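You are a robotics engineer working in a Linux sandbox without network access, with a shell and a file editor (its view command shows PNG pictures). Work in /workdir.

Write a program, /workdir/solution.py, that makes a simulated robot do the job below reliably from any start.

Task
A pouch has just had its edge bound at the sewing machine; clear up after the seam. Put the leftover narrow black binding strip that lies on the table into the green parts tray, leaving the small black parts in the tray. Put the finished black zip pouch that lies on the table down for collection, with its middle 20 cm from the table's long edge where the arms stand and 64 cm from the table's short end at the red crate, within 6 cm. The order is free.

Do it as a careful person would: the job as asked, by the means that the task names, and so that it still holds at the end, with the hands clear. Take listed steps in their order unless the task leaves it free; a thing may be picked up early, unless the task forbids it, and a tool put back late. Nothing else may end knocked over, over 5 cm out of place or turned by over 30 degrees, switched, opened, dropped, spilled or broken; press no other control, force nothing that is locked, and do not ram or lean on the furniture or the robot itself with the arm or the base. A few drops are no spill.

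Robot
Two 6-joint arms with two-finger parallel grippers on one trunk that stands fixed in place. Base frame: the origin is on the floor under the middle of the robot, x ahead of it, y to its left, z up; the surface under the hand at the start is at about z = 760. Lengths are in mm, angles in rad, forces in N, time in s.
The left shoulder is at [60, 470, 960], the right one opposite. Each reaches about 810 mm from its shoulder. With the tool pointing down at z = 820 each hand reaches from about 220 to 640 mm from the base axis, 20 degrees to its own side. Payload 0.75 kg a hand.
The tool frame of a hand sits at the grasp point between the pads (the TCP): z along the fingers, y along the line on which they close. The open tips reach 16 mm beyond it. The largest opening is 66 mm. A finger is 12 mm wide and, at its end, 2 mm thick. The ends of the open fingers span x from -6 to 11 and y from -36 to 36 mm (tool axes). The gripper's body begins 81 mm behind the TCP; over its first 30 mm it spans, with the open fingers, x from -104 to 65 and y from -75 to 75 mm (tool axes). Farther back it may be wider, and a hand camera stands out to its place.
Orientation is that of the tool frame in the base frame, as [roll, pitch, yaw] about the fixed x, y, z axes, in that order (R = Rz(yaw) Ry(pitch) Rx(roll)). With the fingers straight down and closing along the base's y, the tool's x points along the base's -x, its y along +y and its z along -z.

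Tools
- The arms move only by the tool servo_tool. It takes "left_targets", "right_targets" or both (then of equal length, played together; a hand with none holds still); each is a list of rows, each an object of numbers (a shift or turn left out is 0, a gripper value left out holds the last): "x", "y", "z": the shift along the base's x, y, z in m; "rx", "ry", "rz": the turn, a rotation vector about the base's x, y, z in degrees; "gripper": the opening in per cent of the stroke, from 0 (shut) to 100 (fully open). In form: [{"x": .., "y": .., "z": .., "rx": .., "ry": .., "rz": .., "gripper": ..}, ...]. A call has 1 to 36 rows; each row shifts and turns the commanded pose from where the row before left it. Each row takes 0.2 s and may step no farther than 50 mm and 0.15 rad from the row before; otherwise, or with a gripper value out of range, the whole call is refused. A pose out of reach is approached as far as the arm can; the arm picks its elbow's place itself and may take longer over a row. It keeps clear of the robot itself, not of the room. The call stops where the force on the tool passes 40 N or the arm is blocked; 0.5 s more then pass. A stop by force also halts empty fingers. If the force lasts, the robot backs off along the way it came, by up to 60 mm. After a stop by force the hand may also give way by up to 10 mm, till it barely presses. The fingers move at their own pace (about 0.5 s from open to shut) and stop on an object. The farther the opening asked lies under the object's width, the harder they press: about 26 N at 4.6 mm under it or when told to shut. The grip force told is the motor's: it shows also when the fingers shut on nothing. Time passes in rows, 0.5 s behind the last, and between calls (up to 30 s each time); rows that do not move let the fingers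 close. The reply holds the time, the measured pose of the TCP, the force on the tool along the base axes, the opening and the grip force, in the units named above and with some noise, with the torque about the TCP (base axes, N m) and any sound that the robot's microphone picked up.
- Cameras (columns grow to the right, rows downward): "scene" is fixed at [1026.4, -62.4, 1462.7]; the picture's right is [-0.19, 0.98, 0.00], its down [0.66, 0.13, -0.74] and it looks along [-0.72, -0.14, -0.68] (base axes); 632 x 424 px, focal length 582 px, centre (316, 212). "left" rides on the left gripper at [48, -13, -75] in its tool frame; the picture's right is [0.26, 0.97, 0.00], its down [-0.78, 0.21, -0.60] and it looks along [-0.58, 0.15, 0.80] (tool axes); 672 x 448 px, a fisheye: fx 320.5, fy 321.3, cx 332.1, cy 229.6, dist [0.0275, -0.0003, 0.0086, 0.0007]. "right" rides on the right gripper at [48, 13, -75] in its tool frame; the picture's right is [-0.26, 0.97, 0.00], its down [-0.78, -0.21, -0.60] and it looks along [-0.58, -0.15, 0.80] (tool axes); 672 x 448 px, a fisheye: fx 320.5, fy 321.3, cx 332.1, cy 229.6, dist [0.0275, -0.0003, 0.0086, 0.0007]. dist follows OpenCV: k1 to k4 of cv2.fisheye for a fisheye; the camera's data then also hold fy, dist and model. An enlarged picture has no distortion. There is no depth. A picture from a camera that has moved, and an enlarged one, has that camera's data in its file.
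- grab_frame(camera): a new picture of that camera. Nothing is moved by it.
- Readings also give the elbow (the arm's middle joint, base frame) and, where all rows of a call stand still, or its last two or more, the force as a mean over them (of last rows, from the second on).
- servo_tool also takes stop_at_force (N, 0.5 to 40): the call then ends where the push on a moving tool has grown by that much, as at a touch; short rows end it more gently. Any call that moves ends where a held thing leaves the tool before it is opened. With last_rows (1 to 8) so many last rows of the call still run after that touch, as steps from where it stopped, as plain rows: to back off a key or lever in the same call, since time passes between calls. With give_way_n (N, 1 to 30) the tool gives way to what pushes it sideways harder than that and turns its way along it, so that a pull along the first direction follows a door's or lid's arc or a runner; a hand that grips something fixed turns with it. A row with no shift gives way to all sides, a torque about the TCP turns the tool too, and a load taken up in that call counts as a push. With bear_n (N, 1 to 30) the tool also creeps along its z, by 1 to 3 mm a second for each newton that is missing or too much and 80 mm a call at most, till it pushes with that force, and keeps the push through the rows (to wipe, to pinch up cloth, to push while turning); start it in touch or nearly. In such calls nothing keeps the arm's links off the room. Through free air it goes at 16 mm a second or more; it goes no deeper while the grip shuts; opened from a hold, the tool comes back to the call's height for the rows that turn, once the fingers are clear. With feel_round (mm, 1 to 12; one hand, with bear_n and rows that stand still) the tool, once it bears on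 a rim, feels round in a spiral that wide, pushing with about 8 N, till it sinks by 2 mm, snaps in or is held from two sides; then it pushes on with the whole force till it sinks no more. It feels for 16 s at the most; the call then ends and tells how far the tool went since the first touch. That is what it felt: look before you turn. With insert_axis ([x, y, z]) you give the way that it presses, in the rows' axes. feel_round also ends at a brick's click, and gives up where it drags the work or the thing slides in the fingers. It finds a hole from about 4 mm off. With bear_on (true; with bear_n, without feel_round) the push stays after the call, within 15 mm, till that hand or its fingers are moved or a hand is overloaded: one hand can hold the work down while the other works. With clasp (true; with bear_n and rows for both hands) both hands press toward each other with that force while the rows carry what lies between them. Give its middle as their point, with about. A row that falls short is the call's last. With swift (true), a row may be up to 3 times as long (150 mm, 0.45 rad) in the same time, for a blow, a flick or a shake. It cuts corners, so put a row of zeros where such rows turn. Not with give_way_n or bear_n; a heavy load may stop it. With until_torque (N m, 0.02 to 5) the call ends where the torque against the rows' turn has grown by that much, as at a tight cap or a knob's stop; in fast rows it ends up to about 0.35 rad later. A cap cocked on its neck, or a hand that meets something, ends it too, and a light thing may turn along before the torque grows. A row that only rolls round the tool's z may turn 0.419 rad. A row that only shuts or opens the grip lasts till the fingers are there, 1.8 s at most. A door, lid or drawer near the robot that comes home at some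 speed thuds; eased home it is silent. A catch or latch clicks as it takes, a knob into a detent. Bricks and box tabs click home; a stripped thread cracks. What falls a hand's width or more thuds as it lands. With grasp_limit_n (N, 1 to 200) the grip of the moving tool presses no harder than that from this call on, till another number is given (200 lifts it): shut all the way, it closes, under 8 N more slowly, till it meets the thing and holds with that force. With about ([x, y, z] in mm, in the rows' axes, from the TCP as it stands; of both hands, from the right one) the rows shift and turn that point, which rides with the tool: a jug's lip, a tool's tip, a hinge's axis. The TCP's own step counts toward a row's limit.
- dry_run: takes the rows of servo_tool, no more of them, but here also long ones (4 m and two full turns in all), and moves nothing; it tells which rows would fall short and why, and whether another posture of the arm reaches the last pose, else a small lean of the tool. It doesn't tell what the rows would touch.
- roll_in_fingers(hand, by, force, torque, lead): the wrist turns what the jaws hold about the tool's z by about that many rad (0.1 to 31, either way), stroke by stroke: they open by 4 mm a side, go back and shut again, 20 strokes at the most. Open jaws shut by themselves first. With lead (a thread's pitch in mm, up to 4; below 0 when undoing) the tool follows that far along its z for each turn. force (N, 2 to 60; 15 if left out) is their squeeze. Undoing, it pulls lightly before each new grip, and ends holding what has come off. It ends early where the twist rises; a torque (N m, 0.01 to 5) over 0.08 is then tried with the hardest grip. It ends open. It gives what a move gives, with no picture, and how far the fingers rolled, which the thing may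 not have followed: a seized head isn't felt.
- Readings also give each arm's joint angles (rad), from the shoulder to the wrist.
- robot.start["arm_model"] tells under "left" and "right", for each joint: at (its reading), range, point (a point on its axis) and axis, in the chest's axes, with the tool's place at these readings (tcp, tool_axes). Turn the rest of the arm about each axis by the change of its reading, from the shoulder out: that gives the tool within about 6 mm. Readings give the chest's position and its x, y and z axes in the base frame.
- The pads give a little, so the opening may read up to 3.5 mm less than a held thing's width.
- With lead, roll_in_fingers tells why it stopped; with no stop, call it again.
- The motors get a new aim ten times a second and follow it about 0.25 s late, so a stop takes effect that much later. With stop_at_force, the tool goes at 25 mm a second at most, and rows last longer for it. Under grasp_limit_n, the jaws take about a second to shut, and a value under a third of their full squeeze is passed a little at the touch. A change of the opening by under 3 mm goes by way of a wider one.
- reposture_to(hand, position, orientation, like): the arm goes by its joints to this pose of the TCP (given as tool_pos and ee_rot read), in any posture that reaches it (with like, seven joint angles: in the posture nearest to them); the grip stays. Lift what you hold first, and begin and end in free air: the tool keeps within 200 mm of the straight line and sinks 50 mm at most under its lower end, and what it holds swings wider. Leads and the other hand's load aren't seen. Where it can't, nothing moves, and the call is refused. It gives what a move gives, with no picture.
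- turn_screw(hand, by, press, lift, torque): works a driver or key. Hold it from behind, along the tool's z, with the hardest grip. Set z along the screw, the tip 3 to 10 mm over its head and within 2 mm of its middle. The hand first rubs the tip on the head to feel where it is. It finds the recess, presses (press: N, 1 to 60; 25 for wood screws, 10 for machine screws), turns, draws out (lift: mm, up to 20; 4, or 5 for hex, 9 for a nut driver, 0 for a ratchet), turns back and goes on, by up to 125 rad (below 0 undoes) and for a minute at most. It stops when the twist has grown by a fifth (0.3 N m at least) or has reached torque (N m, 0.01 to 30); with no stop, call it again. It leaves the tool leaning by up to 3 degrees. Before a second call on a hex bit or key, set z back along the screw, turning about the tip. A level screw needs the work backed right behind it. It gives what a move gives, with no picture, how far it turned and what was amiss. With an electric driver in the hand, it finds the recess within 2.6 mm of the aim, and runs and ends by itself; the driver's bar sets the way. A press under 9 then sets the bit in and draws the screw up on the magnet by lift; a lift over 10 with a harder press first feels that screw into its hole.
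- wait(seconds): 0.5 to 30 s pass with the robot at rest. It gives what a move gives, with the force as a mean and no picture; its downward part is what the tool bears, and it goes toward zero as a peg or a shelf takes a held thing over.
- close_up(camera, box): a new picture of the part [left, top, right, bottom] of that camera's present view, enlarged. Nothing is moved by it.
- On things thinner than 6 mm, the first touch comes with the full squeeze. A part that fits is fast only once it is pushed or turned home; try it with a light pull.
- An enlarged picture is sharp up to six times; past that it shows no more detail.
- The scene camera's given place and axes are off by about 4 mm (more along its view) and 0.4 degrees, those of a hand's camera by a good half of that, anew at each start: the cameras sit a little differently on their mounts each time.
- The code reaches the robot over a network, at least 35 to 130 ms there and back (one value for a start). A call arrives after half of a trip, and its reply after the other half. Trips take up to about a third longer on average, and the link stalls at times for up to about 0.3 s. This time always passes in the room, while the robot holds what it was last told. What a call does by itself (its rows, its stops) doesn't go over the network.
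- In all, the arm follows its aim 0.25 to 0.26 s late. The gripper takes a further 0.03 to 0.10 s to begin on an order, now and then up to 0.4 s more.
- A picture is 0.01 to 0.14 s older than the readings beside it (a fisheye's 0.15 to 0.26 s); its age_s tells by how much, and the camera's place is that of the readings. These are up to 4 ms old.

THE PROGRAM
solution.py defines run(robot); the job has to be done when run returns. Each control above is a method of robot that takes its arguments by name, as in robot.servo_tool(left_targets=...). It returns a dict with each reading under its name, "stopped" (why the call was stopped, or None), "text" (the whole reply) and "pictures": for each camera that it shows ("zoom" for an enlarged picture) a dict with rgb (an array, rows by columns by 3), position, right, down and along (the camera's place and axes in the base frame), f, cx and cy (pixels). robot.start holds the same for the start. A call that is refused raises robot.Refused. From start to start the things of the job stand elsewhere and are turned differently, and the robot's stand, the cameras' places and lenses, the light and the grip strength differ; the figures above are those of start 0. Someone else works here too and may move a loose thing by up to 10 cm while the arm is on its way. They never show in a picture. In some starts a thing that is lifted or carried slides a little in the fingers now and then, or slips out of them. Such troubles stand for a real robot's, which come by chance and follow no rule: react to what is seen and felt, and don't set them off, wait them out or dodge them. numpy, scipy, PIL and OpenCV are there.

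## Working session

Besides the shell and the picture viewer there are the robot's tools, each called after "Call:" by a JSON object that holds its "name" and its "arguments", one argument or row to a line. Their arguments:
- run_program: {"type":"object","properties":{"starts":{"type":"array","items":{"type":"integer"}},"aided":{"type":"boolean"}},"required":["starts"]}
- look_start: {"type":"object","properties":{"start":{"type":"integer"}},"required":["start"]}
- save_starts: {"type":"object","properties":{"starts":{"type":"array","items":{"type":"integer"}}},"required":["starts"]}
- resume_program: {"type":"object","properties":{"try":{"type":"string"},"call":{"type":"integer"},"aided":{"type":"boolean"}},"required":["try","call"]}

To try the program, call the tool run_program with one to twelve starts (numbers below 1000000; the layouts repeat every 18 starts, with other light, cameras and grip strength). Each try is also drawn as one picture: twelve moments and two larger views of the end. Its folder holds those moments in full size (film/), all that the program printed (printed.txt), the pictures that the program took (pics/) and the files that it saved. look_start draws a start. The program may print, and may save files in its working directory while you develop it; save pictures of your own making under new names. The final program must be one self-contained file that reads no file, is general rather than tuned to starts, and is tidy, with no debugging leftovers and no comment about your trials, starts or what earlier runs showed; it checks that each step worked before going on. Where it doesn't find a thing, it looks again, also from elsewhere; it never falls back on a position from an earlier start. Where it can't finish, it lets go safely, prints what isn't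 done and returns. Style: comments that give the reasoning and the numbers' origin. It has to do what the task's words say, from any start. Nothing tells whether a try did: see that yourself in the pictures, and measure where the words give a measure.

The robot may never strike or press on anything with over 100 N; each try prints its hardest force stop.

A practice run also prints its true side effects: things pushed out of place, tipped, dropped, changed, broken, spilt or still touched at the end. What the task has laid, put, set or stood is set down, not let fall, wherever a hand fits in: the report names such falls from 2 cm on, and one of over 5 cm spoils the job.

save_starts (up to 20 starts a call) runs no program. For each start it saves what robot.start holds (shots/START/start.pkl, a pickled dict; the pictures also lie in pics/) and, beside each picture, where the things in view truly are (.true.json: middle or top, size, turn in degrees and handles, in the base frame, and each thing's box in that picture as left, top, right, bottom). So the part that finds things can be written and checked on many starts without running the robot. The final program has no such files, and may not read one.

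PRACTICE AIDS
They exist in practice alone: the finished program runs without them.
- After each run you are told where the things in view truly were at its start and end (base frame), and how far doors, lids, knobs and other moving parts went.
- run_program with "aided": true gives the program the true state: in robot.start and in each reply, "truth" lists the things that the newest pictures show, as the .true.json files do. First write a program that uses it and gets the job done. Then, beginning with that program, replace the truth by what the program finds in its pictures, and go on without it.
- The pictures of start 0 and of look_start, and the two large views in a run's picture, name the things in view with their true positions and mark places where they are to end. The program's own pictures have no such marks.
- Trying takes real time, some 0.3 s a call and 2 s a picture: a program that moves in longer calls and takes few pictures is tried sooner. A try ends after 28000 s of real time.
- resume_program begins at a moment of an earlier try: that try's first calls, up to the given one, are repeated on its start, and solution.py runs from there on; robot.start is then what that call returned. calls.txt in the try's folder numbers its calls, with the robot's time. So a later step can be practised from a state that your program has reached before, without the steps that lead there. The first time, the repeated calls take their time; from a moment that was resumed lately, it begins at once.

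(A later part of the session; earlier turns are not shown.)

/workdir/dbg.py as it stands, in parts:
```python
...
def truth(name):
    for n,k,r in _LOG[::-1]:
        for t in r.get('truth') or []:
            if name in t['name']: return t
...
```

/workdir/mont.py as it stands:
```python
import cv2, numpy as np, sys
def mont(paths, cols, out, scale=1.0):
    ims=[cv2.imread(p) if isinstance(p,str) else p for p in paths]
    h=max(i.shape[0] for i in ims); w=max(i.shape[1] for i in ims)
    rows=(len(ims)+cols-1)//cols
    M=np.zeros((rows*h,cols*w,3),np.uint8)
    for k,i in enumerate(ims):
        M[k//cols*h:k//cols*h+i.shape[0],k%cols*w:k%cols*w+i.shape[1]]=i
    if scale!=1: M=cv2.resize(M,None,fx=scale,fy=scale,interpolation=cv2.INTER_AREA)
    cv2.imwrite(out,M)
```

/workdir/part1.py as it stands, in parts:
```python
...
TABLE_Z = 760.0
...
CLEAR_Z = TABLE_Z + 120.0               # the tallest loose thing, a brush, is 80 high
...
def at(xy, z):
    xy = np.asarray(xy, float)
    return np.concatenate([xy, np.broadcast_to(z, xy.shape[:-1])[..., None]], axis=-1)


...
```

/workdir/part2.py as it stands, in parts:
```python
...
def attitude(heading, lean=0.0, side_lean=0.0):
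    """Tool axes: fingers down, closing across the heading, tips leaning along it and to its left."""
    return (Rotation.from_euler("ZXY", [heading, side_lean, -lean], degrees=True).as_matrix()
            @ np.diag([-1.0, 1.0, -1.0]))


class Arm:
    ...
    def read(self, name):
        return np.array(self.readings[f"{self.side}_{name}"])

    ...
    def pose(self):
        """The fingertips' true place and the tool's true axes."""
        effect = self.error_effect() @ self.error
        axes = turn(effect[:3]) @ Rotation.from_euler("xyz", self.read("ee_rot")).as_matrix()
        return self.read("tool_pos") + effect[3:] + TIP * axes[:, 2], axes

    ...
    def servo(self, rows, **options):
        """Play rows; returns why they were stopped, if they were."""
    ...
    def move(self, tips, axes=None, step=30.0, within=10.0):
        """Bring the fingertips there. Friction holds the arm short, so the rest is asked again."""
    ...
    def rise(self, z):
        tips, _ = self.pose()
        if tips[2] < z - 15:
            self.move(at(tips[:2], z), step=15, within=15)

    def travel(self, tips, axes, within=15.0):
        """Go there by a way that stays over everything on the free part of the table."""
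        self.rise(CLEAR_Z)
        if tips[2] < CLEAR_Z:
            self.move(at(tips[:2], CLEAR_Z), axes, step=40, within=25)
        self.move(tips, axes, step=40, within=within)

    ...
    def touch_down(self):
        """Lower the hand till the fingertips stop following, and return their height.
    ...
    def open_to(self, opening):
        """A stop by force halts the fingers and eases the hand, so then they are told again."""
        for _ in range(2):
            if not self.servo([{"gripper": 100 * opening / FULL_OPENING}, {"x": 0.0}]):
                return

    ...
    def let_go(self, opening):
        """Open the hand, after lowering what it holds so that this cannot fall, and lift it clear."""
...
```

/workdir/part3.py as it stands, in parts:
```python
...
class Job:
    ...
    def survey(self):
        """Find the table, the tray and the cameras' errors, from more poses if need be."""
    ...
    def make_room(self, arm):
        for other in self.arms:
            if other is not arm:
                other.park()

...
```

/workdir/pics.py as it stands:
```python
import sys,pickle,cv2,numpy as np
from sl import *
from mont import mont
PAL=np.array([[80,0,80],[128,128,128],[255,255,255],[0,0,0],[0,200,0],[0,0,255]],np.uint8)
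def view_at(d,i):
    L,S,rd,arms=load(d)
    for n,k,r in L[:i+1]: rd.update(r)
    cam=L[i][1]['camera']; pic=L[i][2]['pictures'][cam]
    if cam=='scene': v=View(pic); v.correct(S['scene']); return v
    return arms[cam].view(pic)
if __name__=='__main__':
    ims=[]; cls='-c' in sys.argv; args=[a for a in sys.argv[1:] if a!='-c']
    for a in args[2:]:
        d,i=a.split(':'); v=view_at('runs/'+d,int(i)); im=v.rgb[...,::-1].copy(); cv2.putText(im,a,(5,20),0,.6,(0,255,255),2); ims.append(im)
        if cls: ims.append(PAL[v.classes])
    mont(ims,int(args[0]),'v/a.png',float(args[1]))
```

View /workdir/runs/011_start126/film.png

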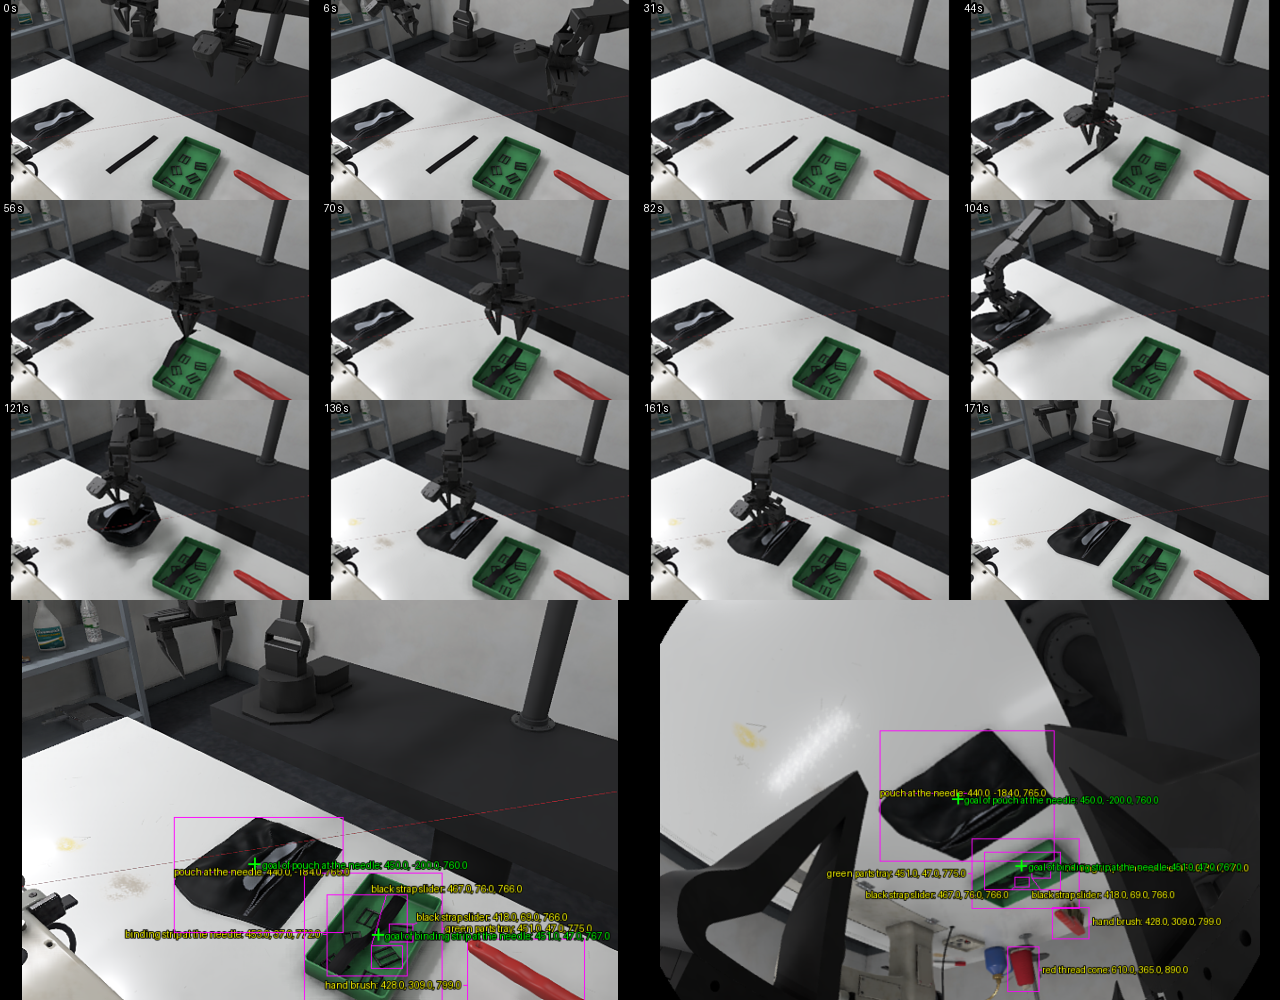

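```bash
cd /workdir && python sl.py runs/011_start126 16 42; python sl.py runs/011_start126 50 102 pouch
```

```text
16 r 7 [ 209 -173  -70] [ 486.5 -114.4  883.2] [ -4.9  -0.7 -15. ] F [-17 -17  -1] 66.2  [ -89    0 -122] [ 112  -11 -123] top762
17 r 2 [  6  -4 -64] [ 494.1 -116.4  824.2] [ -4.6   1.  -15.3] F [4 4 5] 66.2  [-97   2 -63] [104  -9 -64] top762
18 grab_frame right
19 r 2 [0 0 0] [ 494.3 -116.8  822.8] [ -4.8   1.  -15.3] F [2 2 4] 40.1  [-97   3 -62] [104  -8 -63] top762
20 r 4 [ -2  -3 -34] [ 493.2 -120.8  787.1] [ -4.6  -0.3 -14.8] F [-1 -1  4] 40.1  [-96   7 -26] [105  -4 -27] top762
21 r 3 [  0   0 -10] [ 494.3 -119.7  779.8] [ -4.7  -0.1 -15. ] F [2 2 6] 40.1  [-97   6 -19] [104  -5 -20] top762
22 r 2 [ 0  0 -8] [ 494.8 -119.8  772.2] [ -4.6  -0.  -15. ] F [1 2 4] 40.1  [-97   6 -11] [104  -5 -12] top762
23 r 1 [ 0  0 -4] [ 495.1 -119.5  767.9] [ -4.9  -0.  -15.1] F [4 3 6] 40.1  [-98   6  -7] [103  -5  -8] top762
24 r 1 [ 0  0 -4] [ 494.6 -120.2  764.9] [ -4.9  -0.  -15.1] F [3 5 6] 40.1  [-97   6  -4] [104  -5  -5] top762
25 r 1 [ 0  0 -4] [ 494.7 -120.1  761.5] [ -4.8   0.1 -15.1] F [4 5 9] 40.3  [-97   6  -1] [104  -5  -2] top762
26 r 1 [ 0  0 -4] [ 495.  -119.7  761.5] [ -4.8   0.2 -15.2] F [ 2  5 15] 40.9  [-97   6  -1] [104  -5  -2] top762
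27 r 1 [0 0 3] [ 495.  -119.7  761.4] [ -4.8   0.2 -15.3] F [ 0  2 11] 40.8  [-97   6   0] [104  -5  -1] top762
28 r 2 [0 0 0] [ 495.3 -120.9  761.3] [ -4.8   0.  -15.2] F [-9 -8  8] 2.0  [-94  -6  -1] [99 -1 -1] top770
29 r 7 [  0   0 104] [ 490.8 -125.3  832.2] [ -5.1  -2.5 -13.1] F [-3 -2 -9] 2.0  [-85 -12 -27] [ 85  -8 -40] top841
30 r 3 [ 4  4 33] [ 495.8 -119.8  865.6] [ -4.7  -0.  -15.1] F [-3 -2 -9] 2.0  [-83 -11 -31] [ 87  -8 -37] top874
31 r 9 [-47 155  -1] [452.3  36.3 885.3] [ -4.8  17.4 -16.4] F [-16 -23  -1] 2.0  [-80  -7 -37] [ 87   1 -38] top894
32 r 2 [ -3   3 -20] [448.6  41.2 867.1] [ -5.   16.3 -15.2] F [-18 -26  -3] 2.0  [-79 -12 -37] [ 85  -5 -41] top876
33 grab_frame scene
34 grab_frame right
35 grab_frame left
36 r 3 [  0  -2 -29] [448.2  42.6 844.2] [ -4.4  16.5 -15.3] F [4 6 5] 2.0  [-80 -10 -36] [ 85  -3 -41] top853
37 r 1 [ 1 -3 -6] [446.9  39.1 834.6] [ -4.1  15.8 -15. ] F [-10 -14   1] 2.0  [-79 -13 -36] [ 86  -3 -40] top844
38 r 3 [  2   0 -23] [449.9  39.7 814.6] [ -4.3  16.  -15. ] F [4 6 6] 2.0  [-79 -12 -37] [ 85  -3 -42] top824
39 r 4 [ -1  -1 -33] [449.4  37.5 781.8] [ -4.7  16.3 -15.1] F [5 6 5] 2.0  [-89 -10 -16] [ 98   0 -15] top791
40 r 2 [0 0 0] [449.1  37.9 781.6] [ -4.7  16.4 -15. ] F [11 14  0] 31.8  [-93  -8 -17] [ 99  -1 -18] top781
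41 r 7 [ 0  0 98] [447.2  33.4 844.9] [ -5.6  13.5 -13.4] F [-2 -2 -8] 31.8  [-91  -4 -80] [101   4 -81] top781
42 r 3 [ 1  4 35] [449.4  40.4 880.5] [ -4.6  16.5 -14.8] F [10 15 -4] 31.8  [ -93  -11 -116] [  99   -3 -117] top781
50 grab_frame right
51 r 5 [  69  -15 -185] [ 573.5 -440.1  883.6] [ 1.1 -0.4 -0.4] F [5 1 7] 65.8  [570.0, -440.0, 766.0] top793 low761
52 r 2 [  2  -4 -64] [ 575.5 -445.9  821. ] [-0.4  0.3 -0.1] F [6 0 5] 65.8  [570.0, -440.0, 766.0] top793 low761
53 grab_frame right
54 r 3 [  0   0 -10] [ 574.9 -446.1  808.2] [-0.4  0.3  0.1] F [0 0 6] 65.8  [570.0, -440.0, 766.0] top793 low761
55 r 3 [  0   0 -10] [ 575.7 -446.4  799.7] [-0.3  0.4 -0.1] F [6 2 6] 65.8  [570.0, -440.0, 766.0] top793 low761
56 r 3 [  0   0 -10] [ 575.3 -446.3  789.3] [-0.3  0.4 -0. ] F [5 1 6] 65.8  [570.0, -440.0, 766.0] top793 low761
57 r 3 [  0   0 -10] [ 575.6 -447.1  779.4] [-0.3  0.5  0. ] F [0 0 5] 65.8  [570.0, -440.0, 766.0] top791 low761
58 r 3 [  0   0 -10] [ 576.3 -447.3  769.7] [-0.3  0.5 -0.1] F [5 1 6] 65.8  [570.0, -440.0, 765.0] top789 low761
59 r 1 [ 0  0 -4] [ 576.3 -447.   766. ] [-0.3  0.5 -0.1] F [5 0 5] 65.8  [570.0, -440.0, 764.0] top788 low761
60 r 1 [ 0  0 -4] [ 576.2 -447.3  762.8] [-0.3  0.5 -0.3] F [6 1 6] 65.8  [570.0, -440.0, 764.0] top788 low761
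61 r 1 [ 0  0 -4] [ 577.5 -446.9  761.7] [-0.4  0.5 -0.5] F [ 4 -1  9] 65.6  [571.0, -440.0, 764.0] top787 low761
62 r 1 [0 0 2] [ 577.4 -446.9  761.6] [-0.4  0.5 -0.5] F [ 0  0 10] 65.6  [571.0, -440.0, 764.0] top787 low761
63 r 2 [0 0 0] [ 577.2 -447.2  761.5] [-0.8  0.4 -0.6] F [ 4  0 10] 8.2  [574.0, -437.0, 771.0] top813 low763
64 r 7 [-1  3 74] [ 565.  -446.2  805.6] [-0.7  0.   3.2] F [-2  0 -8] 6.2  [563.0, -426.0, 785.0] top827 low781
65 r 3 [10  2 29] [ 577.4 -444.8  833.8] [-0.1 -0.3  0.2] F [-2 -1 -9] 5.8  [576.0, -422.0, 802.0] top856 low804
66 r 24 [-133  247    1] [ 447.3 -202.1  846.6] [ 1.  -0.8 -1.6] F [-5 -4 -7] 5.7  [449.0, -177.0, 810.0] top869 low813
67 r 2 [ -2   4 -12] [ 447.2 -196.9  849.3] [-0.   0.4 -1.4] F [-12 -10  -1] 5.8  [450.0, -172.0, 812.0] top872 low817
68 r 2 [ -2  -1 -14] [ 445.  -196.4  837. ] [-0.4  0.2 -0.2] F [-8 -4  3] 5.8  [448.0, -170.0, 803.0] top859 low803
69 r 6 [  0  -1 -62] [ 446.6 -195.   778.8] [ 0.4  0.3 -0.4] F [5 3 6] 5.8  [451.0, -172.0, 774.0] top818 low772
70 r 2 [0 0 0] [ 446.3 -194.8  778.5] [ 0.3  0.4 -0.4] F [4 3 0] 65.8  [459.0, -197.0, 775.0] top811 low765
71 r 7 [  0   0 101] [ 441.8 -198.2  854.9] [ 0.5 -1.1  1.9] F [ -2  -1 -10] 65.8  [452.0, -193.0, 833.0] top887 low803
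72 r 2 [ 4  3 25] [ 447.8 -194.5  881.2] [ 0.3  0.2 -0.2] F [ 0  0 -9] 65.8  [458.0, -190.0, 859.0] top913 low829
73 l 2 [  3  14 -26] [328.3 418.6 997. ] [-70.   -1.4  -9.7] F [13 -1  4] 65.9  [456.0, -191.0, 857.0] top914 low836
74 r 5 [-82  40 177] [ 375.2 -151.7 1066.5] [-0.5  0.1  3.7] F [ -7  -8 -10] 65.8  [384.0, -147.0, 1041.0] top1099 low1013
75 grab_frame right
76 r 16 [  67 -126   34] [ 441.6 -275.7 1107.4] [89.8  3.2  5.9] F [-16  -8 -15] 65.8  [403.0, -182.0, 765.0] top789 low761
77 grab_frame right
78 r 12 [-149   94   33] [ 295.5 -180.5 1135.7] [23.5 -2.5  4.7] F [12 13  8] 65.8  [403.0, -182.0, 765.0] top789 low761
79 grab_frame right
80 r 7 [ 109   -9 -256] [ 395.1 -191.8  894.3] [ 1.3  0.7 -1.5] F [3 3 6] 65.8  [403.0, -182.0, 765.0] top789 low761
81 r 2 [ 10   4 -74] [ 404.2 -190.9  819.7] [-0.3  0.4 -0.2] F [4 3 6] 65.8  [403.0, -182.0, 765.0] top789 low761
82 grab_frame right
83 r 3 [  0   0 -10] [ 404.8 -190.3  808.5] [-0.4  0.1 -0.1] F [2 2 7] 65.8  [403.0, -182.0, 765.0] top789 low761
84 r 3 [  0   0 -10] [ 405.8 -189.9  799.2] [-0.4  0.1 -0.2] F [4 3 5] 65.8  [403.0, -182.0, 765.0] top789 low761
85 r 3 [  0   0 -10] [ 405.8 -189.8  789.2] [-0.4  0.3 -0.1] F [4 3 6] 65.8  [403.0, -182.0, 765.0] top789 low761
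86 r 3 [  0   0 -10] [ 405.9 -189.6  779.6] [-0.4  0.2 -0.1] F [3 3 7] 65.8  [403.0, -182.0, 765.0] top789 low761
87 r 3 [  0   0 -10] [ 406.5 -189.2  769.5] [-0.4  0.2 -0.1] F [4 2 5] 65.8  [403.0, -182.0, 765.0] top788 low761
88 r 1 [ 0  0 -4] [ 406.2 -189.6  765.5] [-0.4  0.2 -0.2] F [4 3 6] 65.8  [402.0, -183.0, 764.0] top786 low762
89 r 1 [ 0  0 -4] [ 406.  -189.9  762.4] [-0.4  0.3 -0.2] F [5 4 6] 65.8  [402.0, -183.0, 764.0] top785 low762
90 r 1 [ 0  0 -4] [ 406.4 -189.5  761.9] [-0.4  0.4 -0.4] F [-2 -1 15] 65.9  [403.0, -182.0, 764.0] top786 low762
91 r 1 [0 0 2] [ 406.4 -189.5  761.9] [-0.4  0.4 -0.4] F [-1 -1 11] 65.8  [403.0, -182.0, 764.0] top786 low762
92 r 2 [0 0 0] [ 407.5 -190.2  761.7] [-0.2  0.5 -0.4] F [ 0  0 11] 3.3  [401.0, -169.0, 767.0] top809 low762
93 r 7 [-2  2 73] [ 397.9 -195.7  810.7] [-0.4 -1.8  2.4] F [ -2  -3 -10] 2.4  [390.0, -172.0, 788.0] top841 low773
94 r 3 [ 7  7 24] [ 405.2 -188.   833.8] [-0.1 -0.5  0.3] F [ -3  -3 -10] 2.4  [396.0, -165.0, 803.0] top863 low796
95 r 4 [ 39 -10   1] [ 446.6 -191.3  852.3] [ 0.   1.1 -1.8] F [-16 -11  -1] 2.4  [439.0, -170.0, 818.0] top882 low821
96 r 2 [ -1  -6 -17] [ 446.8 -196.3  838.6] [ 0.1  0.4 -0.3] F [-4 -1  4] 2.4  [438.0, -173.0, 806.0] top868 low801
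97 r 6 [ -2  -1 -64] [ 446.7 -197.   777.5] [ 0.2  0.4 -0.1] F [5 2 5] 2.4  [440.0, -175.0, 773.0] top821 low761
98 r 2 [0 0 0] [ 446.3 -197.   777. ] [ 0.2  0.4 -0.1] F [4 3 1] 66.0  [440.0, -184.0, 765.0] top792 low761
99 r 7 [  0   0 103] [ 441.6 -200.4  854.3] [ 0.2 -1.1  2. ] F [ -3  -2 -10] 66.0  [440.0, -184.0, 765.0] top792 low761
100 r 2 [ 4  3 26] [ 447.  -196.6  881.4] [0.1 0.  0.2] F [ -2  -1 -10] 66.0  [440.0, -184.0, 765.0] top792 low761
101 r 5 [-52  40 178] [ 400.8 -157.6 1078.6] [-0.7  1.1  7.9] F [-22 -19 -17] 66.0  [440.0, -184.0, 765.0] top792 low761
102 r 1 [ -8   1 -19] [ 395.  -155.3 1058.9] [-0.  -0.3 10. ] F [13 10 10] 66.0  [440.0, -184.0, 765.0] top792 low761
```

```bash
cd /workdir && python pics.py 2 1 011_start126:50 011_start126:53 011_start126:75 011_start126:79 && ls runs/011_start126/film
```

```text
00_0s.png
01_6s.png
02_31s.png
03_44s.png
04_56s.png
05_70s.png
06_82s.png
07_104s.png
08_121s.png
09_136s.png
10_161s.png
11_171s.png
```

View /workdir/v/a.png

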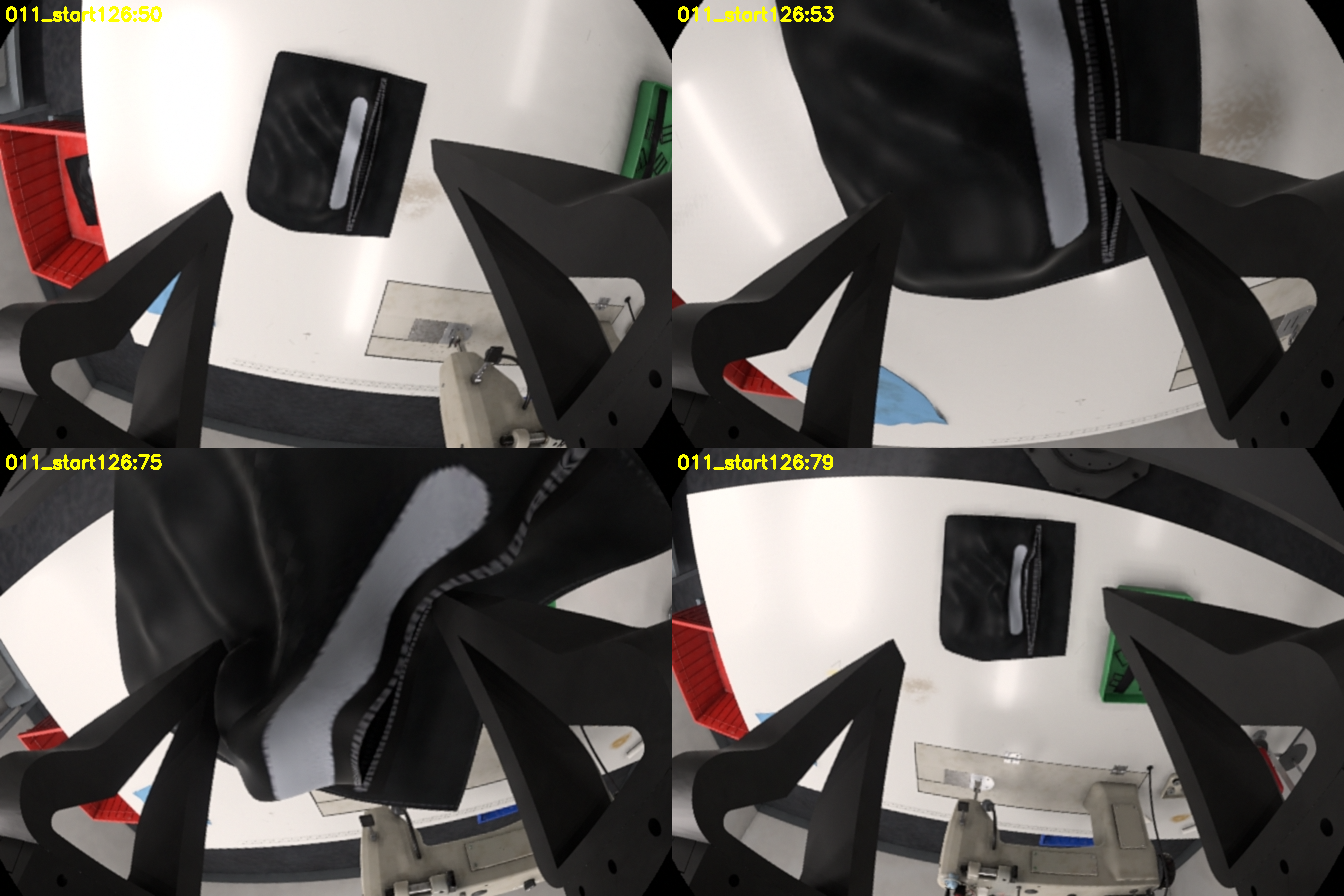

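```bash
cd /workdir && cat > exp1.py <<'EOF'


def _pt(arm):
    for t in arm.readings.get('truth') or []:
        if 'pouch' in t['name']: return t
def _exp(robot):
    job=Job(robot); job.survey(); arm=job.arms[0]; job.make_room(arm)
    rng=np.random.default_rng(int(abs(robot.start['left_tool_pos'][0])*10)+int(job.pouch_place[0]*100))
    VAR=dict(A=(0,0,66,200),B=(-22,0,66,200),C=(0,80,66,200),D=(0,0,44,200),E=(0,0,66,8))
    homes=[job.pouch_place+[40,-200],job.pouch_place+[-20,-230]]
    order=list(VAR); rng.shuffle(order)
    for n in range(20):
        name=order[n%5]; shift,h,op,lim=VAR[name]
        t=truth('pouch'); c=np.array(t['centre'][:2]); j=rng.normal(0,5,2); p=c+j+[0,shift]; axes=attitude(h)
        try:
            arm.travel(at(p,TABLE_Z+60),axes,within=8); 
            arm.servo([{"gripper":100*op/66},{"x":0.0}],grasp_limit_n=lim)
            z=arm.touch_down(); f=arm.read('contact_force')[2]; rel=arm.pose()[0][:2]-c
            arm.open_to(0); o1=arm.read('opening'); i=len(_LOG)-1
            to=homes[n%2]+[0,shift]
            for xy,hh in((p,80),(to,80)): arm.move(at(xy,TABLE_Z+hh),axes,12,8)
            t=truth('pouch'); hang=np.array(t['centre'])-arm.pose()[0]; o2=arm.read('opening'); low=min(c_[2] for c_ in t['corners'])
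            arm.move(at(to,TABLE_Z+15),axes,12,8); arm.open_to(op); arm.rise(CLEAR_Z); t=truth('pouch'); stuck=t['centre'][2]>780
            print('R',name,i,'rel',rel.round(),'z',round(z,1),'f',round(f),'open',o1,o2,'hang',hang.round(),'low',round(low),'off',(np.array(t['centre'][:2])-homes[n%2]).round(),'top',round(t['top_z']),'STUCK' if stuck else '')
            k=0
            while stuck and k<6:
                arm.move(at(to,TABLE_Z+70),axes,12,8); arm.servo([{'y':0.03},{'y':-0.03}]*4+[{'rz':20},{'rz':-20}]*3); arm.rise(CLEAR_Z); stuck=truth('pouch')['centre'][2]>780; k+=1; print('  shake',k,stuck)
            if stuck: return
        except Trouble as e:
            print('R',name,'trouble',e); arm.let_go(66)
_run=_exp
EOF
cat part1.py part2.py part3.py dbg.py exp1.py > solution.py
```

```text
(no output)
```

Call:
{"name": "run_program", "arguments": {
  "starts": [126,127,129,131],
  "aided": true
}}

```text
start 126: the program ran to its end; ended at 689 s after 471 calls; force stops 0; side effects: none; picture: runs/012_start126/film.png
truly, at the start (base frame, mm): binding strip at the needle middle [498.0, -119.0, 761.0]; green parts tray middle [451.0, 47.0, 775.0], turned 8.0 degrees; pouch at the needle middle [570.0, -440.0, 766.0]; table back strip top [382.0, -130.0, 760.0], turned 90.0 degrees; black strap slider middle [418.0, 69.0, 766.0], turned 119.0 degrees; black strap slider middle [425.0, 17.0, 766.0], turned 8.0 degrees; black strap slider middle [467.0, 76.0, 766.0], turned 156.0 degrees; black strap slider middle [474.0, 24.0, 766.0], turned 45.0 degrees; black strap slider middle [517.0, 83.0, 766.0], turned -167.0 degrees; black strap slider middle [524.0, 31.0, 766.0], turned 82.0 degrees; hand brush middle [428.0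, 309.0, 799.0], turned 90.0 degrees
truly, at the end (base frame, mm): binding strip at the needle middle [498.0, -119.0, 761.0]; green parts tray middle [451.0, 47.0, 775.0], turned 8.0 degrees; pouch at the needle middle [421.0, -425.0, 767.0]; table back strip top [382.0, -130.0, 760.0], turned 90.0 degrees; hand brush middle [428.0, 309.0, 799.0], turned 90.0 degrees; red thread cone middle [610.0, 365.0, 890.0], turned 90.0 degrees; presser foot lifter middle [765.0, -205.0, 902.0], turned to 84.5 degrees (shut 0.0, open 85.0); black strap slider middle [418.0, 69.0, 766.0], turned 119.0 degrees; black strap slider middle [467.0, 76.0, 766.0], turned 156.0 degrees
truly, parts that move: bobbin winder latch turns from -35 (shut) to 10 (open) degrees: -35 at the start, -35 to -35 on the way, -35 at the end; bobbin winder spindle turns from 0 (shut) to 360 (open) degrees: 0 at the start, 0 to 0 on the way, 0 at the end; presser foot lifter turns from 0 (shut) to 85 (open) degrees: 84.5 at the start, 84.5 to 84.5 on the way, 84.5 at the end; bobbin cover plate slides from 0 (shut) to 58 (open) mm: 0 at the start, 0 to 0 on the way, 0 at the end; presser foot slides from 0 (shut) to 14 (open) mm: 11.7 at the start, 11.7 to 11.7 on the way, 11.7 at the end; foot pressure knob turns from -180 (shut) to 180 (open) degrees: 0 at the start, 0 to 0 on the way, 0 at the end
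R A 26 rel [-3.  3.] z 758.0 f 10 open 11.2 3.9 hang [  1.   1. -10.] low 799 off [-4.  2.] top 793 
R B 49 rel [ -4. -23.] z 758.2 f 11 open 5.6 4.2 hang [ 9. 12.  2.] low 821 off [ 3. -2.] top 794 
R E 72 rel [-0.  1.] z 758.2 f 12 open 14.2 3.7 hang [  4.   3. -13.] low 796 off [7. 2.] top 792 
R C 95 rel [-1.  6.] z 758.3 f 10 open 3.7 3.5 hang [  2.  -2. -15.] low 785 off [-6. -4.] top 794 
R D 118 rel [0. 8.] z 758.0 f 14 open 2.4 2.3 hang [ -6.   6. -29.] low 817 off [ 7. -2.] top 789 
R A 140 rel [ 4. -1.] z 757.6 f 9 open 3.4 3.0 hang [  2.   4. -13.] low 776 off [-1.  6.] top 795 
R B 164 rel [  0. -25.] z 758.0 f 14 open 6.5 5.3 hang [  1.  14. -14.] low 775 off [4. 0.] top 795 
R E 188 rel [-0. 11.] z 757.8 f 13 open 3.5 3.5 hang [  2.   8. -14.] low 786 off [-2.  7.] top 795 
R C 212 rel [ 9. 11.] z 758.7 f 12 open 3.3 3.1 hang [ -3.  -1. -20.] low 783 off [-15.   2.] top 797 
R D 235 rel [ 7. -2.] z 758.0 f 12 open 2.6 2.5 hang [ -5.   8. -10.] low 777 off [-14.  10.] top 797 
R A 258 rel [6. 0.] z 758.1 f 12 open 6.4 3.5 hang [ -6.   9. -14.] low 791 off [-6.  7.] top 800 
R B 280 rel [  3. -20.] z 758.2 f 11 open 8.4 4.6 hang [ -0.  14. -18.] low 773 off [-5. -5.] top 797 
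R E 303 rel [-1.  6.] z 758.0 f 15 open 13.8 4.0 hang [  6.   5. -16.] low 785 off [4. 3.] top 795 
R C 326 rel [10. 11.] z 758.6 f 11 open 11.6 4.2 hang [  2.  -3. -19.] low 778 off [-12.  -7.] top 797 
R D 349 rel [-4.  5.] z 758.2 f 15 open 2.3 2.1 hang [  7.  11. -24.] low 779 off [ 9. -2.] top 791 
R A 371 rel [-8.  5.] z 757.9 f 10 open 8.3 3.2 hang [  9.   7. -13.] low 780 off [7. 1.] top 791 
R B 394 rel [  8. -17.] z 758.2 f 10 open 4.2 3.9 hang [ -6.  10. -12.] low 784 off [-4. -9.] top 794 
R E 416 rel [-2. -1.] z 757.9 f 12 open 3.5 3.5 hang [  2.   8. -11.] low 789 off [-1.  7.] top 792 
R C 439 rel [3. 1.] z 758.4 f 15 open 4.8 4.1 hang [ -4.   5. -24.] low 761 off [-4.  4.] top 800 
R D 462 rel [2. 2.] z 758.0 f 12 open 6.3 3.5 hang [  0.   5. -15.] low 795 off [-5.  2.] top 793

start 127: the program ran to its end; ended at 634 s after 451 calls; force stops 0; side effects: none; picture: runs/012_start127/film.png
truly, at the start (base frame, mm): binding strip at the needle middle [498.0, -69.0, 761.0]; green parts tray middle [397.0, 68.0, 775.0], turned -157.0 degrees; pouch at the needle middle [570.0, -390.0, 766.0]; table back strip top [382.0, -80.0, 760.0], turned 90.0 degrees; black strap slider middle [322.0, 65.0, 766.0], turned -83.0 degrees; black strap slider middle [369.0, 85.0, 766.0], turned -120.0 degrees; black strap slider middle [342.0, 17.0, 766.0], turned 28.0 degrees; black strap slider middle [388.0, 36.0, 766.0], turned -9.0 degrees; black strap slider middle [415.0, 104.0, 766.0], turned -157.0 degrees; black strap slider middle [435.0, 56.0, 766.0], turned -46.0 degrees; hand brush middle [434.0, 359.0, 799.0], turned 90.0 degrees; presser foot lifter middle [765.0, -155.0, 902.0], turned to 84.5 degrees (shut 0.0, open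 85.0)
truly, at the end (base frame, mm): binding strip at the needle middle [498.0, -69.0, 761.0]; green parts tray middle [397.0, 68.0, 775.0], turned -157.0 degrees; pouch at the needle middle [427.0, -370.0, 769.0]; table back strip top [382.0, -80.0, 760.0], turned 90.0 degrees; hand brush middle [434.0, 359.0, 799.0], turned 90.0 degrees; red thread cone middle [610.0, 415.0, 890.0], turned 90.0 degrees; presser foot lifter middle [765.0, -155.0, 902.0], turned to 84.5 degrees (shut 0.0, open 85.0); black strap slider middle [415.0, 104.0, 766.0], turned -157.0 degrees; black strap slider middle [342.0, 17.0, 766.0], turned 28.0 degrees; black strap slider middle [369.0, 85.0, 766.0], turned -120.0 degrees; black strap slider middle [388.0, 36.0, 766.0], turned -9.0 degrees; black strap slider middle [322.0, 65.0, 766.0], turned -83.0 degrees
truly, parts that move: presser foot lifter turns from 0 (shut) to 85 (open) degrees: 84.5 at the start, 84.5 to 84.5 on the way, 84.5 at the end; bobbin cover plate slides from 0 (shut) to 58 (open) mm: 0 at the start, 0 to 0 on the way, 0 at the end; presser foot slides from 0 (shut) to 14 (open) mm: 11.7 at the start, 11.7 to 11.7 on the way, 11.7 at the end; walking foot slides from -10 (shut) to 10 (open) mm: 0 at the start, 0 to 0 on the way, 0 at the end; foot pressure knob turns from -180 (shut) to 180 (open) degrees: 0 at the start, 0 to 0 on the way, 0 at the end; thread take-up lever turns from -2 (shut) to 66 (open) degrees: 0 at the start, 0 to 0 on the way, 0 at the end
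R B 25 rel [  1. -31.] z 761.9 f 10 open 3.7 3.3 hang [ -3.  13. -24.] low 766 off [-3.  6.] top 793 
R A 49 rel [5. 1.] z 761.4 f 12 open 3.3 3.3 hang [ -4.  24. -17.] low 801 off [-5.  3.] top 789 
R D 70 rel [ 1. -3.] z 761.2 f 12 open 3.2 3.2 hang [ -5.  20. -36.] low 808 off [-1.  8.] top 790 
R C 93 rel [ 4. -0.] z 761.7 f 11 open 3.8 2.7 hang [  9.   3. -31.] low 805 off [ 8. -1.] top 786 
R E 115 rel [ 3. -6.] z 761.4 f 10 open 5.8 3.6 hang [ -4.   3. -16.] low 780 off [-2.  6.] top 796 
R B 137 rel [  5. -16.] z 761.8 f 11 open 4.2 3.9 hang [ -3.   4. -17.] low 760 off [-9. -8.] top 800 
R A 160 rel [-6.  4.] z 761.0 f 12 open 3.5 3.5 hang [  5.   1. -19.] low 768 off [9. 4.] top 803 
R D 181 rel [ 4. -7.] z 761.9 f 7 open 5.7 3.5 hang [ -7.   3. -18.] low 781 off [-11.   7.] top 804 
R C 203 rel [-3. -9.] z 761.4 f 14 open 12.2 5.3 hang [ 11.  14. -19.] low 766 off [ 3. 16.] top 789 
R E 225 rel [6. 7.] z 761.3 f 11 open 11.4 3.5 hang [ -5.   4. -19.] low 769 off [-8. -0.] top 794 
R B 247 rel [  2. -23.] z 761.1 f 11 open 7.8 7.4 hang [ -2.  12. -18.] low 766 off [1. 1.] top 799 
R A 268 rel [ 1. -4.] z 761.4 f 12 open 8.8 8.5 hang [ -1.  17. -15.] low 796 off [-2. 13.] top 799 
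R D 290 rel [-2. -4.] z 761.1 f 14 open 3.7 3.4 hang [  2.   4. -20.] low 776 off [4. 3.] top 796 
R C 312 rel [ 6. -1.] z 762.1 f 12 open 3.5 3.5 hang [ -1.   3. -24.] low 776 off [-6.  2.] top 790 
R E 334 rel [-3. -2.] z 761.0 f 12 open 18.0 3.4 hang [  3.   4. -20.] low 781 off [4. 5.] top 794 
R B 355 rel [  3. -18.] z 761.7 f 11 open 4.4 3.8 hang [ -3.  10. -11.] low 787 off [-7. -7.] top 802 
R A 377 rel [ 0. -3.] z 760.8 f 14 open 8.5 8.0 hang [ -1.   7. -14.] low 786 off [ 2. 10.] top 799 
R D 398 rel [5. 5.] z 762.2 f 9 open 2.8 2.9 hang [ -7.  15. -18.] low 805 off [-8.  6.] top 796 
R C 421 rel [12.  8.] z 761.5 f 13 open 6.6 3.5 hang [-17.  -6. -11.] low 767 off [-11.  -4.] top 806 
R E 443 rel [ 7. -1.] z 761.5 f 10 open 4.0 3.4 hang [  2.  13. -14.] low 792 off [-1. 11.] top 798

start 129: the program ran to its end; ended at 657 s after 446 calls; force stops 0; side effects: none; picture: runs/012_start129/film.png
truly, at the start (base frame, mm): binding strip at the needle middle [548.0, -119.0, 761.0]; green parts tray middle [393.0, 13.0, 775.0], turned -20.0 degrees; pouch at the needle middle [620.0, -440.0, 766.0]; table back strip top [432.0, -130.0, 760.0], turned 90.0 degrees; black strap slider middle [374.0, 48.0, 766.0], turned 91.0 degrees; black strap slider middle [356.0, -1.0, 766.0], turned -20.0 degrees; black strap slider middle [421.0, 31.0, 766.0], turned 128.0 degrees; black strap slider middle [403.0, -18.0, 766.0], turned 17.0 degrees; black strap slider middle [468.0, 14.0, 766.0], turned 165.0 degrees; black strap slider middle [450.0, -35.0, 766.0], turned 54.0 degrees; hand brush middle [432.0, 270.0, 799.0], turned 90.0 degrees
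truly, at the end (base frame, mm): binding strip at the needle middle [548.0, -119.0, 761.0]; green parts tray middle [393.0, 13.0, 775.0], turned -20.0 degrees; pouch at the needle middle [475.0, -418.0, 768.0]; table back strip top [432.0, -130.0, 760.0], turned 90.0 degrees; hand brush middle [432.0, 270.0, 799.0], turned 90.0 degrees; red thread cone middle [660.0, 365.0, 890.0], turned 90.0 degrees; presser foot lifter middle [815.0, -205.0, 902.0], turned to 84.5 degrees (shut 0.0, open 85.0); black strap slider middle [450.0, -35.0, 766.0], turned 54.0 degrees; black strap slider middle [403.0, -18.0, 766.0], turned 17.0 degrees
truly, parts that move: presser foot lifter turns from 0 (shut) to 85 (open) degrees: 84.5 at the start, 84.5 to 84.5 on the way, 84.5 at the end; bobbin cover plate slides from 0 (shut) to 58 (open) mm: 0 at the start, 0 to 0 on the way, 0 at the end; presser foot slides from 0 (shut) to 14 (open) mm: 11.7 at the start, 11.7 to 11.7 on the way, 11.7 at the end; foot pressure knob turns from -180 (shut) to 180 (open) degrees: 0 at the start, 0 to 0 on the way, 0 at the end; thread take-up lever turns from -2 (shut) to 66 (open) degrees: 0 at the start, 0 to 0 on the way, 0 at the end
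R A 24 rel [ 2. -4.] z 764.8 f 7 open 3.5 3.5 hang [ -1.   6. -24.] low 787 off [-6.  6.] top 792 
R C 47 rel [-3.  1.] z 764.3 f 12 open 3.3 3.0 hang [  5.  -1. -28.] low 765 off [ 4. -3.] top 796 
R B 70 rel [  9. -21.] z 764.2 f 12 open 3.7 2.6 hang [-19.  26. -27.] low 768 off [-18.   3.] top 795 
R D 92 rel [2. 5.] z 764.5 f 10 open 8.2 7.9 hang [ -2.  11. -43.] low 772 off [ -1. -18.] top 791 
R E 114 rel [10. -1.] z 764.0 f 10 open 10.6 3.5 hang [ -3.   7. -20.] low 786 off [-5. 10.] top 794 
R A 134 rel [2. 2.] z 764.2 f 12 open 4.4 3.9 hang [  2.   7. -17.] low 783 off [-2.  7.] top 795 
R C 157 rel [-1.  7.] z 764.2 f 11 open 4.9 4.0 hang [ -3.   1. -27.] low 762 off [10. -8.] top 802 
R B 178 rel [ 10. -26.] z 764.5 f 9 open 3.8 3.8 hang [-10.  11. -20.] low 760 off [-10.  -3.] top 793 
R D 200 rel [9. 2.] z 764.0 f 12 open 2.5 2.3 hang [ -8.  11. -39.] low 790 off [-3.  9.] top 796 
R E 221 rel [ 1. -3.] z 764.2 f 10 open 11.3 6.8 hang [  3.   9. -16.] low 789 off [0. 6.] top 798 
R A 243 rel [2. 3.] z 763.8 f 12 open 4.9 3.6 hang [  3.   7. -18.] low 772 off [2. 9.] top 797 
R C 265 rel [-3. -1.] z 764.4 f 11 open 11.6 10.3 hang [  4.   2. -25.] low 768 off [ 5. -2.] top 798 
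R B 287 rel [  7. -17.] z 764.0 f 11 open 4.2 4.2 hang [ -4.  11. -23.] low 761 off [-4. -4.] top 795 
R D 308 rel [1. 0.] z 764.2 f 11 open 7.3 3.4 hang [  2.   2. -23.] low 775 off [-1.  7.] top 794 
R E 330 rel [-2.  2.] z 763.9 f 12 open 13.3 3.7 hang [  6.  10. -20.] low 776 off [ 5. 13.] top 795 
R A 351 rel [-1.  2.] z 764.3 f 8 open 6.4 3.8 hang [  3.   8. -19.] low 790 off [3. 6.] top 799 
R C 374 rel [ 5. -3.] z 764.3 f 12 open 3.8 3.5 hang [ -5.   9. -24.] low 771 off [-4.  8.] top 805 
R B 395 rel [  6. -21.] z 764.3 f 9 open 4.0 4.1 hang [ -6.  12. -21.] low 762 off [-11.  -5.] top 796 
R D 417 rel [-2.  3.] z 763.7 f 10 open 2.8 2.8 hang [  4.   2. -21.] low 771 off [8. 4.] top 801 
R E 437 rel [ 0. -3.] z 764.3 f 9 open 3.7 3.4 hang [  2.   3. -16.] low 780 off [-3.  8.] top 794

start 131: the program ran to its end; ended at 642 s after 456 calls; force stops 0; side effects: none; picture: runs/012_start131/film.png
truly, at the start (base frame, mm): binding strip at the needle middle [548.0, -119.0, 761.0]; green parts tray middle [475.0, 11.0, 775.0], turned -15.0 degrees; pouch at the needle middle [620.0, -440.0, 766.0]; table back strip top [432.0, -130.0, 760.0], turned 90.0 degrees; black strap slider middle [453.0, 44.0, 766.0], turned 96.0 degrees; black strap slider middle [439.0, -6.0, 766.0], turned -15.0 degrees; black strap slider middle [501.0, 31.0, 766.0], turned 133.0 degrees; black strap slider middle [487.0, -19.0, 766.0], turned 22.0 degrees; black strap slider middle [549.0, 18.0, 766.0], turned 170.0 degrees; black strap slider middle [536.0, -33.0, 766.0], turned 59.0 degrees; hand brush middle [354.0, 309.0, 799.0], turned 90.0 degrees
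truly, at the end (base frame, mm): binding strip at the needle middle [548.0, -119.0, 761.0]; green parts tray middle [475.0, 11.0, 775.0], turned -15.0 degrees; pouch at the needle middle [475.0, -427.0, 767.0]; table back strip top [432.0, -130.0, 760.0], turned 90.0 degrees; hand brush middle [354.0, 309.0, 799.0], turned 90.0 degrees; red thread cone middle [660.0, 365.0, 890.0], turned 90.0 degrees; presser foot lifter middle [815.0, -205.0, 902.0], turned to 84.5 degrees (shut 0.0, open 85.0); black strap slider middle [536.0, -33.0, 766.0], turned 59.0 degrees; black strap slider middle [487.0, -19.0, 766.0], turned 22.0 degrees; black strap slider middle [439.0, -6.0, 766.0], turned -15.0 degrees
truly, parts that move: presser foot lifter turns from 0 (shut) to 85 (open) degrees: 84.5 at the start, 84.5 to 84.5 on the way, 84.5 at the end; bobbin cover plate slides from 0 (shut) to 58 (open) mm: 0 at the start, 0 to 0 on the way, 0 at the end; presser foot slides from 0 (shut) to 14 (open) mm: 11.7 at the start, 11.7 to 11.7 on the way, 11.7 at the end; foot pressure knob turns from -180 (shut) to 180 (open) degrees: 0 at the start, 0 to 0 on the way, 0 at the end
R B 24 rel [  3. -16.] z 761.7 f 6 open 10.4 10.4 hang [ -2.   0. -20.] low 776 off [-6. -9.] top 792 
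R D 47 rel [-0.  2.] z 761.0 f 10 open 12.7 11.9 hang [  6.  13. -38.] low 781 off [-6.  7.] top 791 
R A 69 rel [3. 3.] z 760.8 f 11 open 6.3 3.3 hang [  1.   3. -16.] low 792 off [3. 4.] top 793 
R C 92 rel [ 4. 11.] z 761.6 f 9 open 2.3 2.3 hang [  2.   1. -42.] low 808 off [-2. -8.] top 786 
R E 115 rel [-3.  1.] z 761.1 f 9 open 8.3 4.0 hang [  4.  -4. -17.] low 779 off [7. 2.] top 792 
R B 136 rel [ -4. -18.] z 761.5 f 8 open 6.6 4.4 hang [  4.   7. -10.] low 793 off [ -2. -12.] top 800 
R D 158 rel [2. 7.] z 761.3 f 11 open 3.4 3.4 hang [ -4.  -2. -19.] low 786 off [-4.  3.] top 795 
R A 179 rel [-1.  1.] z 760.8 f 9 open 4.1 3.6 hang [  2.  -1. -11.] low 794 off [-2. -3.] top 794 
R C 202 rel [ 1. -0.] z 761.3 f 12 open 4.2 3.8 hang [ -4.   1. -24.] low 772 off [5. 3.] top 792 
R E 224 rel [10. -4.] z 761.3 f 8 open 11.7 5.6 hang [-10.   0. -17.] low 797 off [-9.  2.] top 793 
R B 246 rel [  3. -18.] z 761.1 f 10 open 4.3 4.0 hang [-0.  7. -7.] low 798 off [ -1. -10.] top 803 
R D 268 rel [ 8. -7.] z 761.2 f 11 open 3.5 3.5 hang [ -7.  -0. -17.] low 792 off [-14.   2.] top 798 
R A 290 rel [ 6. -3.] z 761.0 f 11 open 3.9 3.7 hang [ -4.  -2. -13.] low 787 off [-6.  3.] top 797 
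R C 313 rel [1. 5.] z 761.5 f 11 open 4.5 4.0 hang [  0.   2. -18.] low 774 off [-3. -3.] top 797 
R E 336 rel [ 8. -7.] z 761.4 f 10 open 12.8 12.7 hang [ -6.   1. -17.] low 778 off [-7. 10.] top 794 
R B 357 rel [  9. -24.] z 761.4 f 8 open 3.7 4.0 hang [ -6.   6. -10.] low 783 off [-14. -12.] top 802 
R D 379 rel [3. 1.] z 761.3 f 8 open 7.2 3.2 hang [ -0.  -3. -18.] low 763 off [-1.  3.] top 798 
R A 401 rel [5. 7.] z 760.9 f 9 open 3.9 3.9 hang [ -3.  -0. -14.] low 791 off [-2. -1.] top 797 
R C 425 rel [-2. -3.] z 761.2 f 12 open 4.5 3.8 hang [  1.   2. -26.] low 776 off [8. 4.] top 791 
R E 447 rel [-2.  2.] z 761.1 f 8 open 3.5 3.4 hang [  2.  -0. -15.] low 798 off [-2. -0.] top 794
```

```bash
cd /workdir; sed -n '68,73p' runs/011_start126/calls.txt | cut -c1-200; cat > solution.py <<'EOF'
import numpy as np, pickle
def run(robot):
    def S(tag,rows,**k):
        r=robot.servo_tool(right_targets=rows,**k); t=[x for x in r.get('truth') or [] if 'pouch' in x['name']]
        print(tag,np.round(r['right_tool_pos']),r['right_opening'],np.round(r['right_contact_force']),t and (t[0]['centre'],round(t[0]['top_z']),round(min(c[2] for c in t[0]['corners']))),r['stopped'])
    def P():
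        robot.grab_frame(camera='right'); robot.grab_frame(camera='scene')
    P()
    S('up',[{'z':0.015}]*5); P()
    robot.close_up(camera='right',box=[150,120,330,280])
    S('shut',[{'gripper':0},{'x':0.0}]); S('open',[{'gripper':100},{'x':0.0}])
    S('shake y',[{'y':0.03},{'y':-0.03}]*4)
    S('twist',[{'rz':20},{'rz':20},{'rz':-20},{'rz':-20},{'rz':-20},{'rz':-20},{'rz':20},{'rz':20}])
    S('up',[{'z':0.015}]*3); P()
EOF
```

```text
68 114.7 s servo_tool
69 116.6 s servo_tool
70 118.5 s servo_tool
71 120.5 s servo_tool
72 121.7 s servo_tool
73 122.8 s servo_tool
```

Call:
{"name": "resume_program", "arguments": {
  "try": "011_start126",
  "call": 70,
  "aided": true
}}

```text
start 126: the program ran to its end; ended at 126 s after 13 calls; force stops 0; side effects: none; picture: runs/013_start126/film.png
truly, at the start (base frame, mm): binding strip at the needle middle [498.0, -119.0, 761.0]; green parts tray middle [451.0, 47.0, 775.0], turned 8.0 degrees; pouch at the needle middle [570.0, -440.0, 766.0]; table back strip top [382.0, -130.0, 760.0], turned 90.0 degrees; black strap slider middle [418.0, 69.0, 766.0], turned 119.0 degrees; black strap slider middle [425.0, 17.0, 766.0], turned 8.0 degrees; black strap slider middle [467.0, 76.0, 766.0], turned 156.0 degrees; black strap slider middle [474.0, 24.0, 766.0], turned 45.0 degrees; black strap slider middle [517.0, 83.0, 766.0], turned -167.0 degrees; black strap slider middle [524.0, 31.0, 766.0], turned 82.0 degrees; hand brush middle [428.0, 309.0, 799.0], turned 90.0 degrees
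truly, at the end (base frame, mm): binding strip at the needle middle [453.0, 40.0, 773.0]; green parts tray middle [451.0, 47.0, 775.0], turned 8.0 degrees; pouch at the needle middle [441.0, -184.0, 765.0]; table back strip top [382.0, -130.0, 760.0], turned 90.0 degrees; black strap slider middle [425.0, 17.0, 766.0], turned 8.0 degrees; hand brush middle [428.0, 309.0, 799.0], turned 90.0 degrees; black strap slider middle [474.0, 24.0, 766.0], turned 45.0 degrees; black strap slider middle [535.0, 28.0, 766.0], turned 91.0 degrees; black strap slider middle [418.0, 69.0, 766.0], turned 119.0 degrees; black strap slider middle [467.0, 76.0, 766.0], turned 156.0 degrees; black strap slider middle [517.0, 83.0, 766.0], turned -167.0 degrees; presser foot lifter middle [765.0, -205.0, 902.0], turned to 84.5 degrees (shut 0.0, open 85.0); presser foot middle [836.0, -187.0, 804.0], slid to 11.7 (shut 0.0, open 14.0); bobbin cover plate middle [851.0, -237.0, 759.0], slid to 0.0 (shut 0.0, open 58.0)
truly, parts that move: bobbin winder latch turns from -35 (shut) to 10 (open) degrees: -35 at the start, -35 to -35 on the way, -35 at the end; bobbin winder spindle turns from 0 (shut) to 360 (open) degrees: 0 at the start, 0 to 0 on the way, 0 at the end; presser foot lifter turns from 0 (shut) to 85 (open) degrees: 84.5 at the start, 84.5 to 84.5 on the way, 84.5 at the end; foot pressure knob turns from -180 (shut) to 180 (open) degrees: 0 at the start, 0 to 0 on the way, 0 at the end; needle lamp switch turns from -40 (shut) to 40 (open) degrees: -40 at the start, -40 to -40 on the way, -40 at the end; presser foot slides from 0 (shut) to 14 (open) mm: 11.7 at the start, 11.7 to 11.7 on the way, 11.7 at the end; bobbin cover plate slides from 0 (shut) to 58 (open) mm: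 0 at the start, 0 to 0 on the way, 0 at the end
up [ 444. -201.  844.] 66.2 [-3. -2. -8.] ([441.0, -184.0, 765.0], 791, 761) None
shut [ 445. -201.  846.] 0.0 [-2. -1. -8.] ([441.0, -184.0, 765.0], 791, 761) None
open [ 445. -201.  847.] 66.0 [ 6.  4. -6.] ([441.0, -184.0, 765.0], 791, 761) None
shake y [ 446. -196.  851.] 66.0 [17. 13. -3.] ([441.0, -184.0, 765.0], 791, 761) None
twist [ 448. -198.  850.] 66.0 [ 9.  7. -5.] ([441.0, -184.0, 765.0], 791, 761) None
up [ 445. -199.  889.] 66.0 [-3. -0. -9.] ([441.0, -184.0, 765.0], 791, 761) None
```

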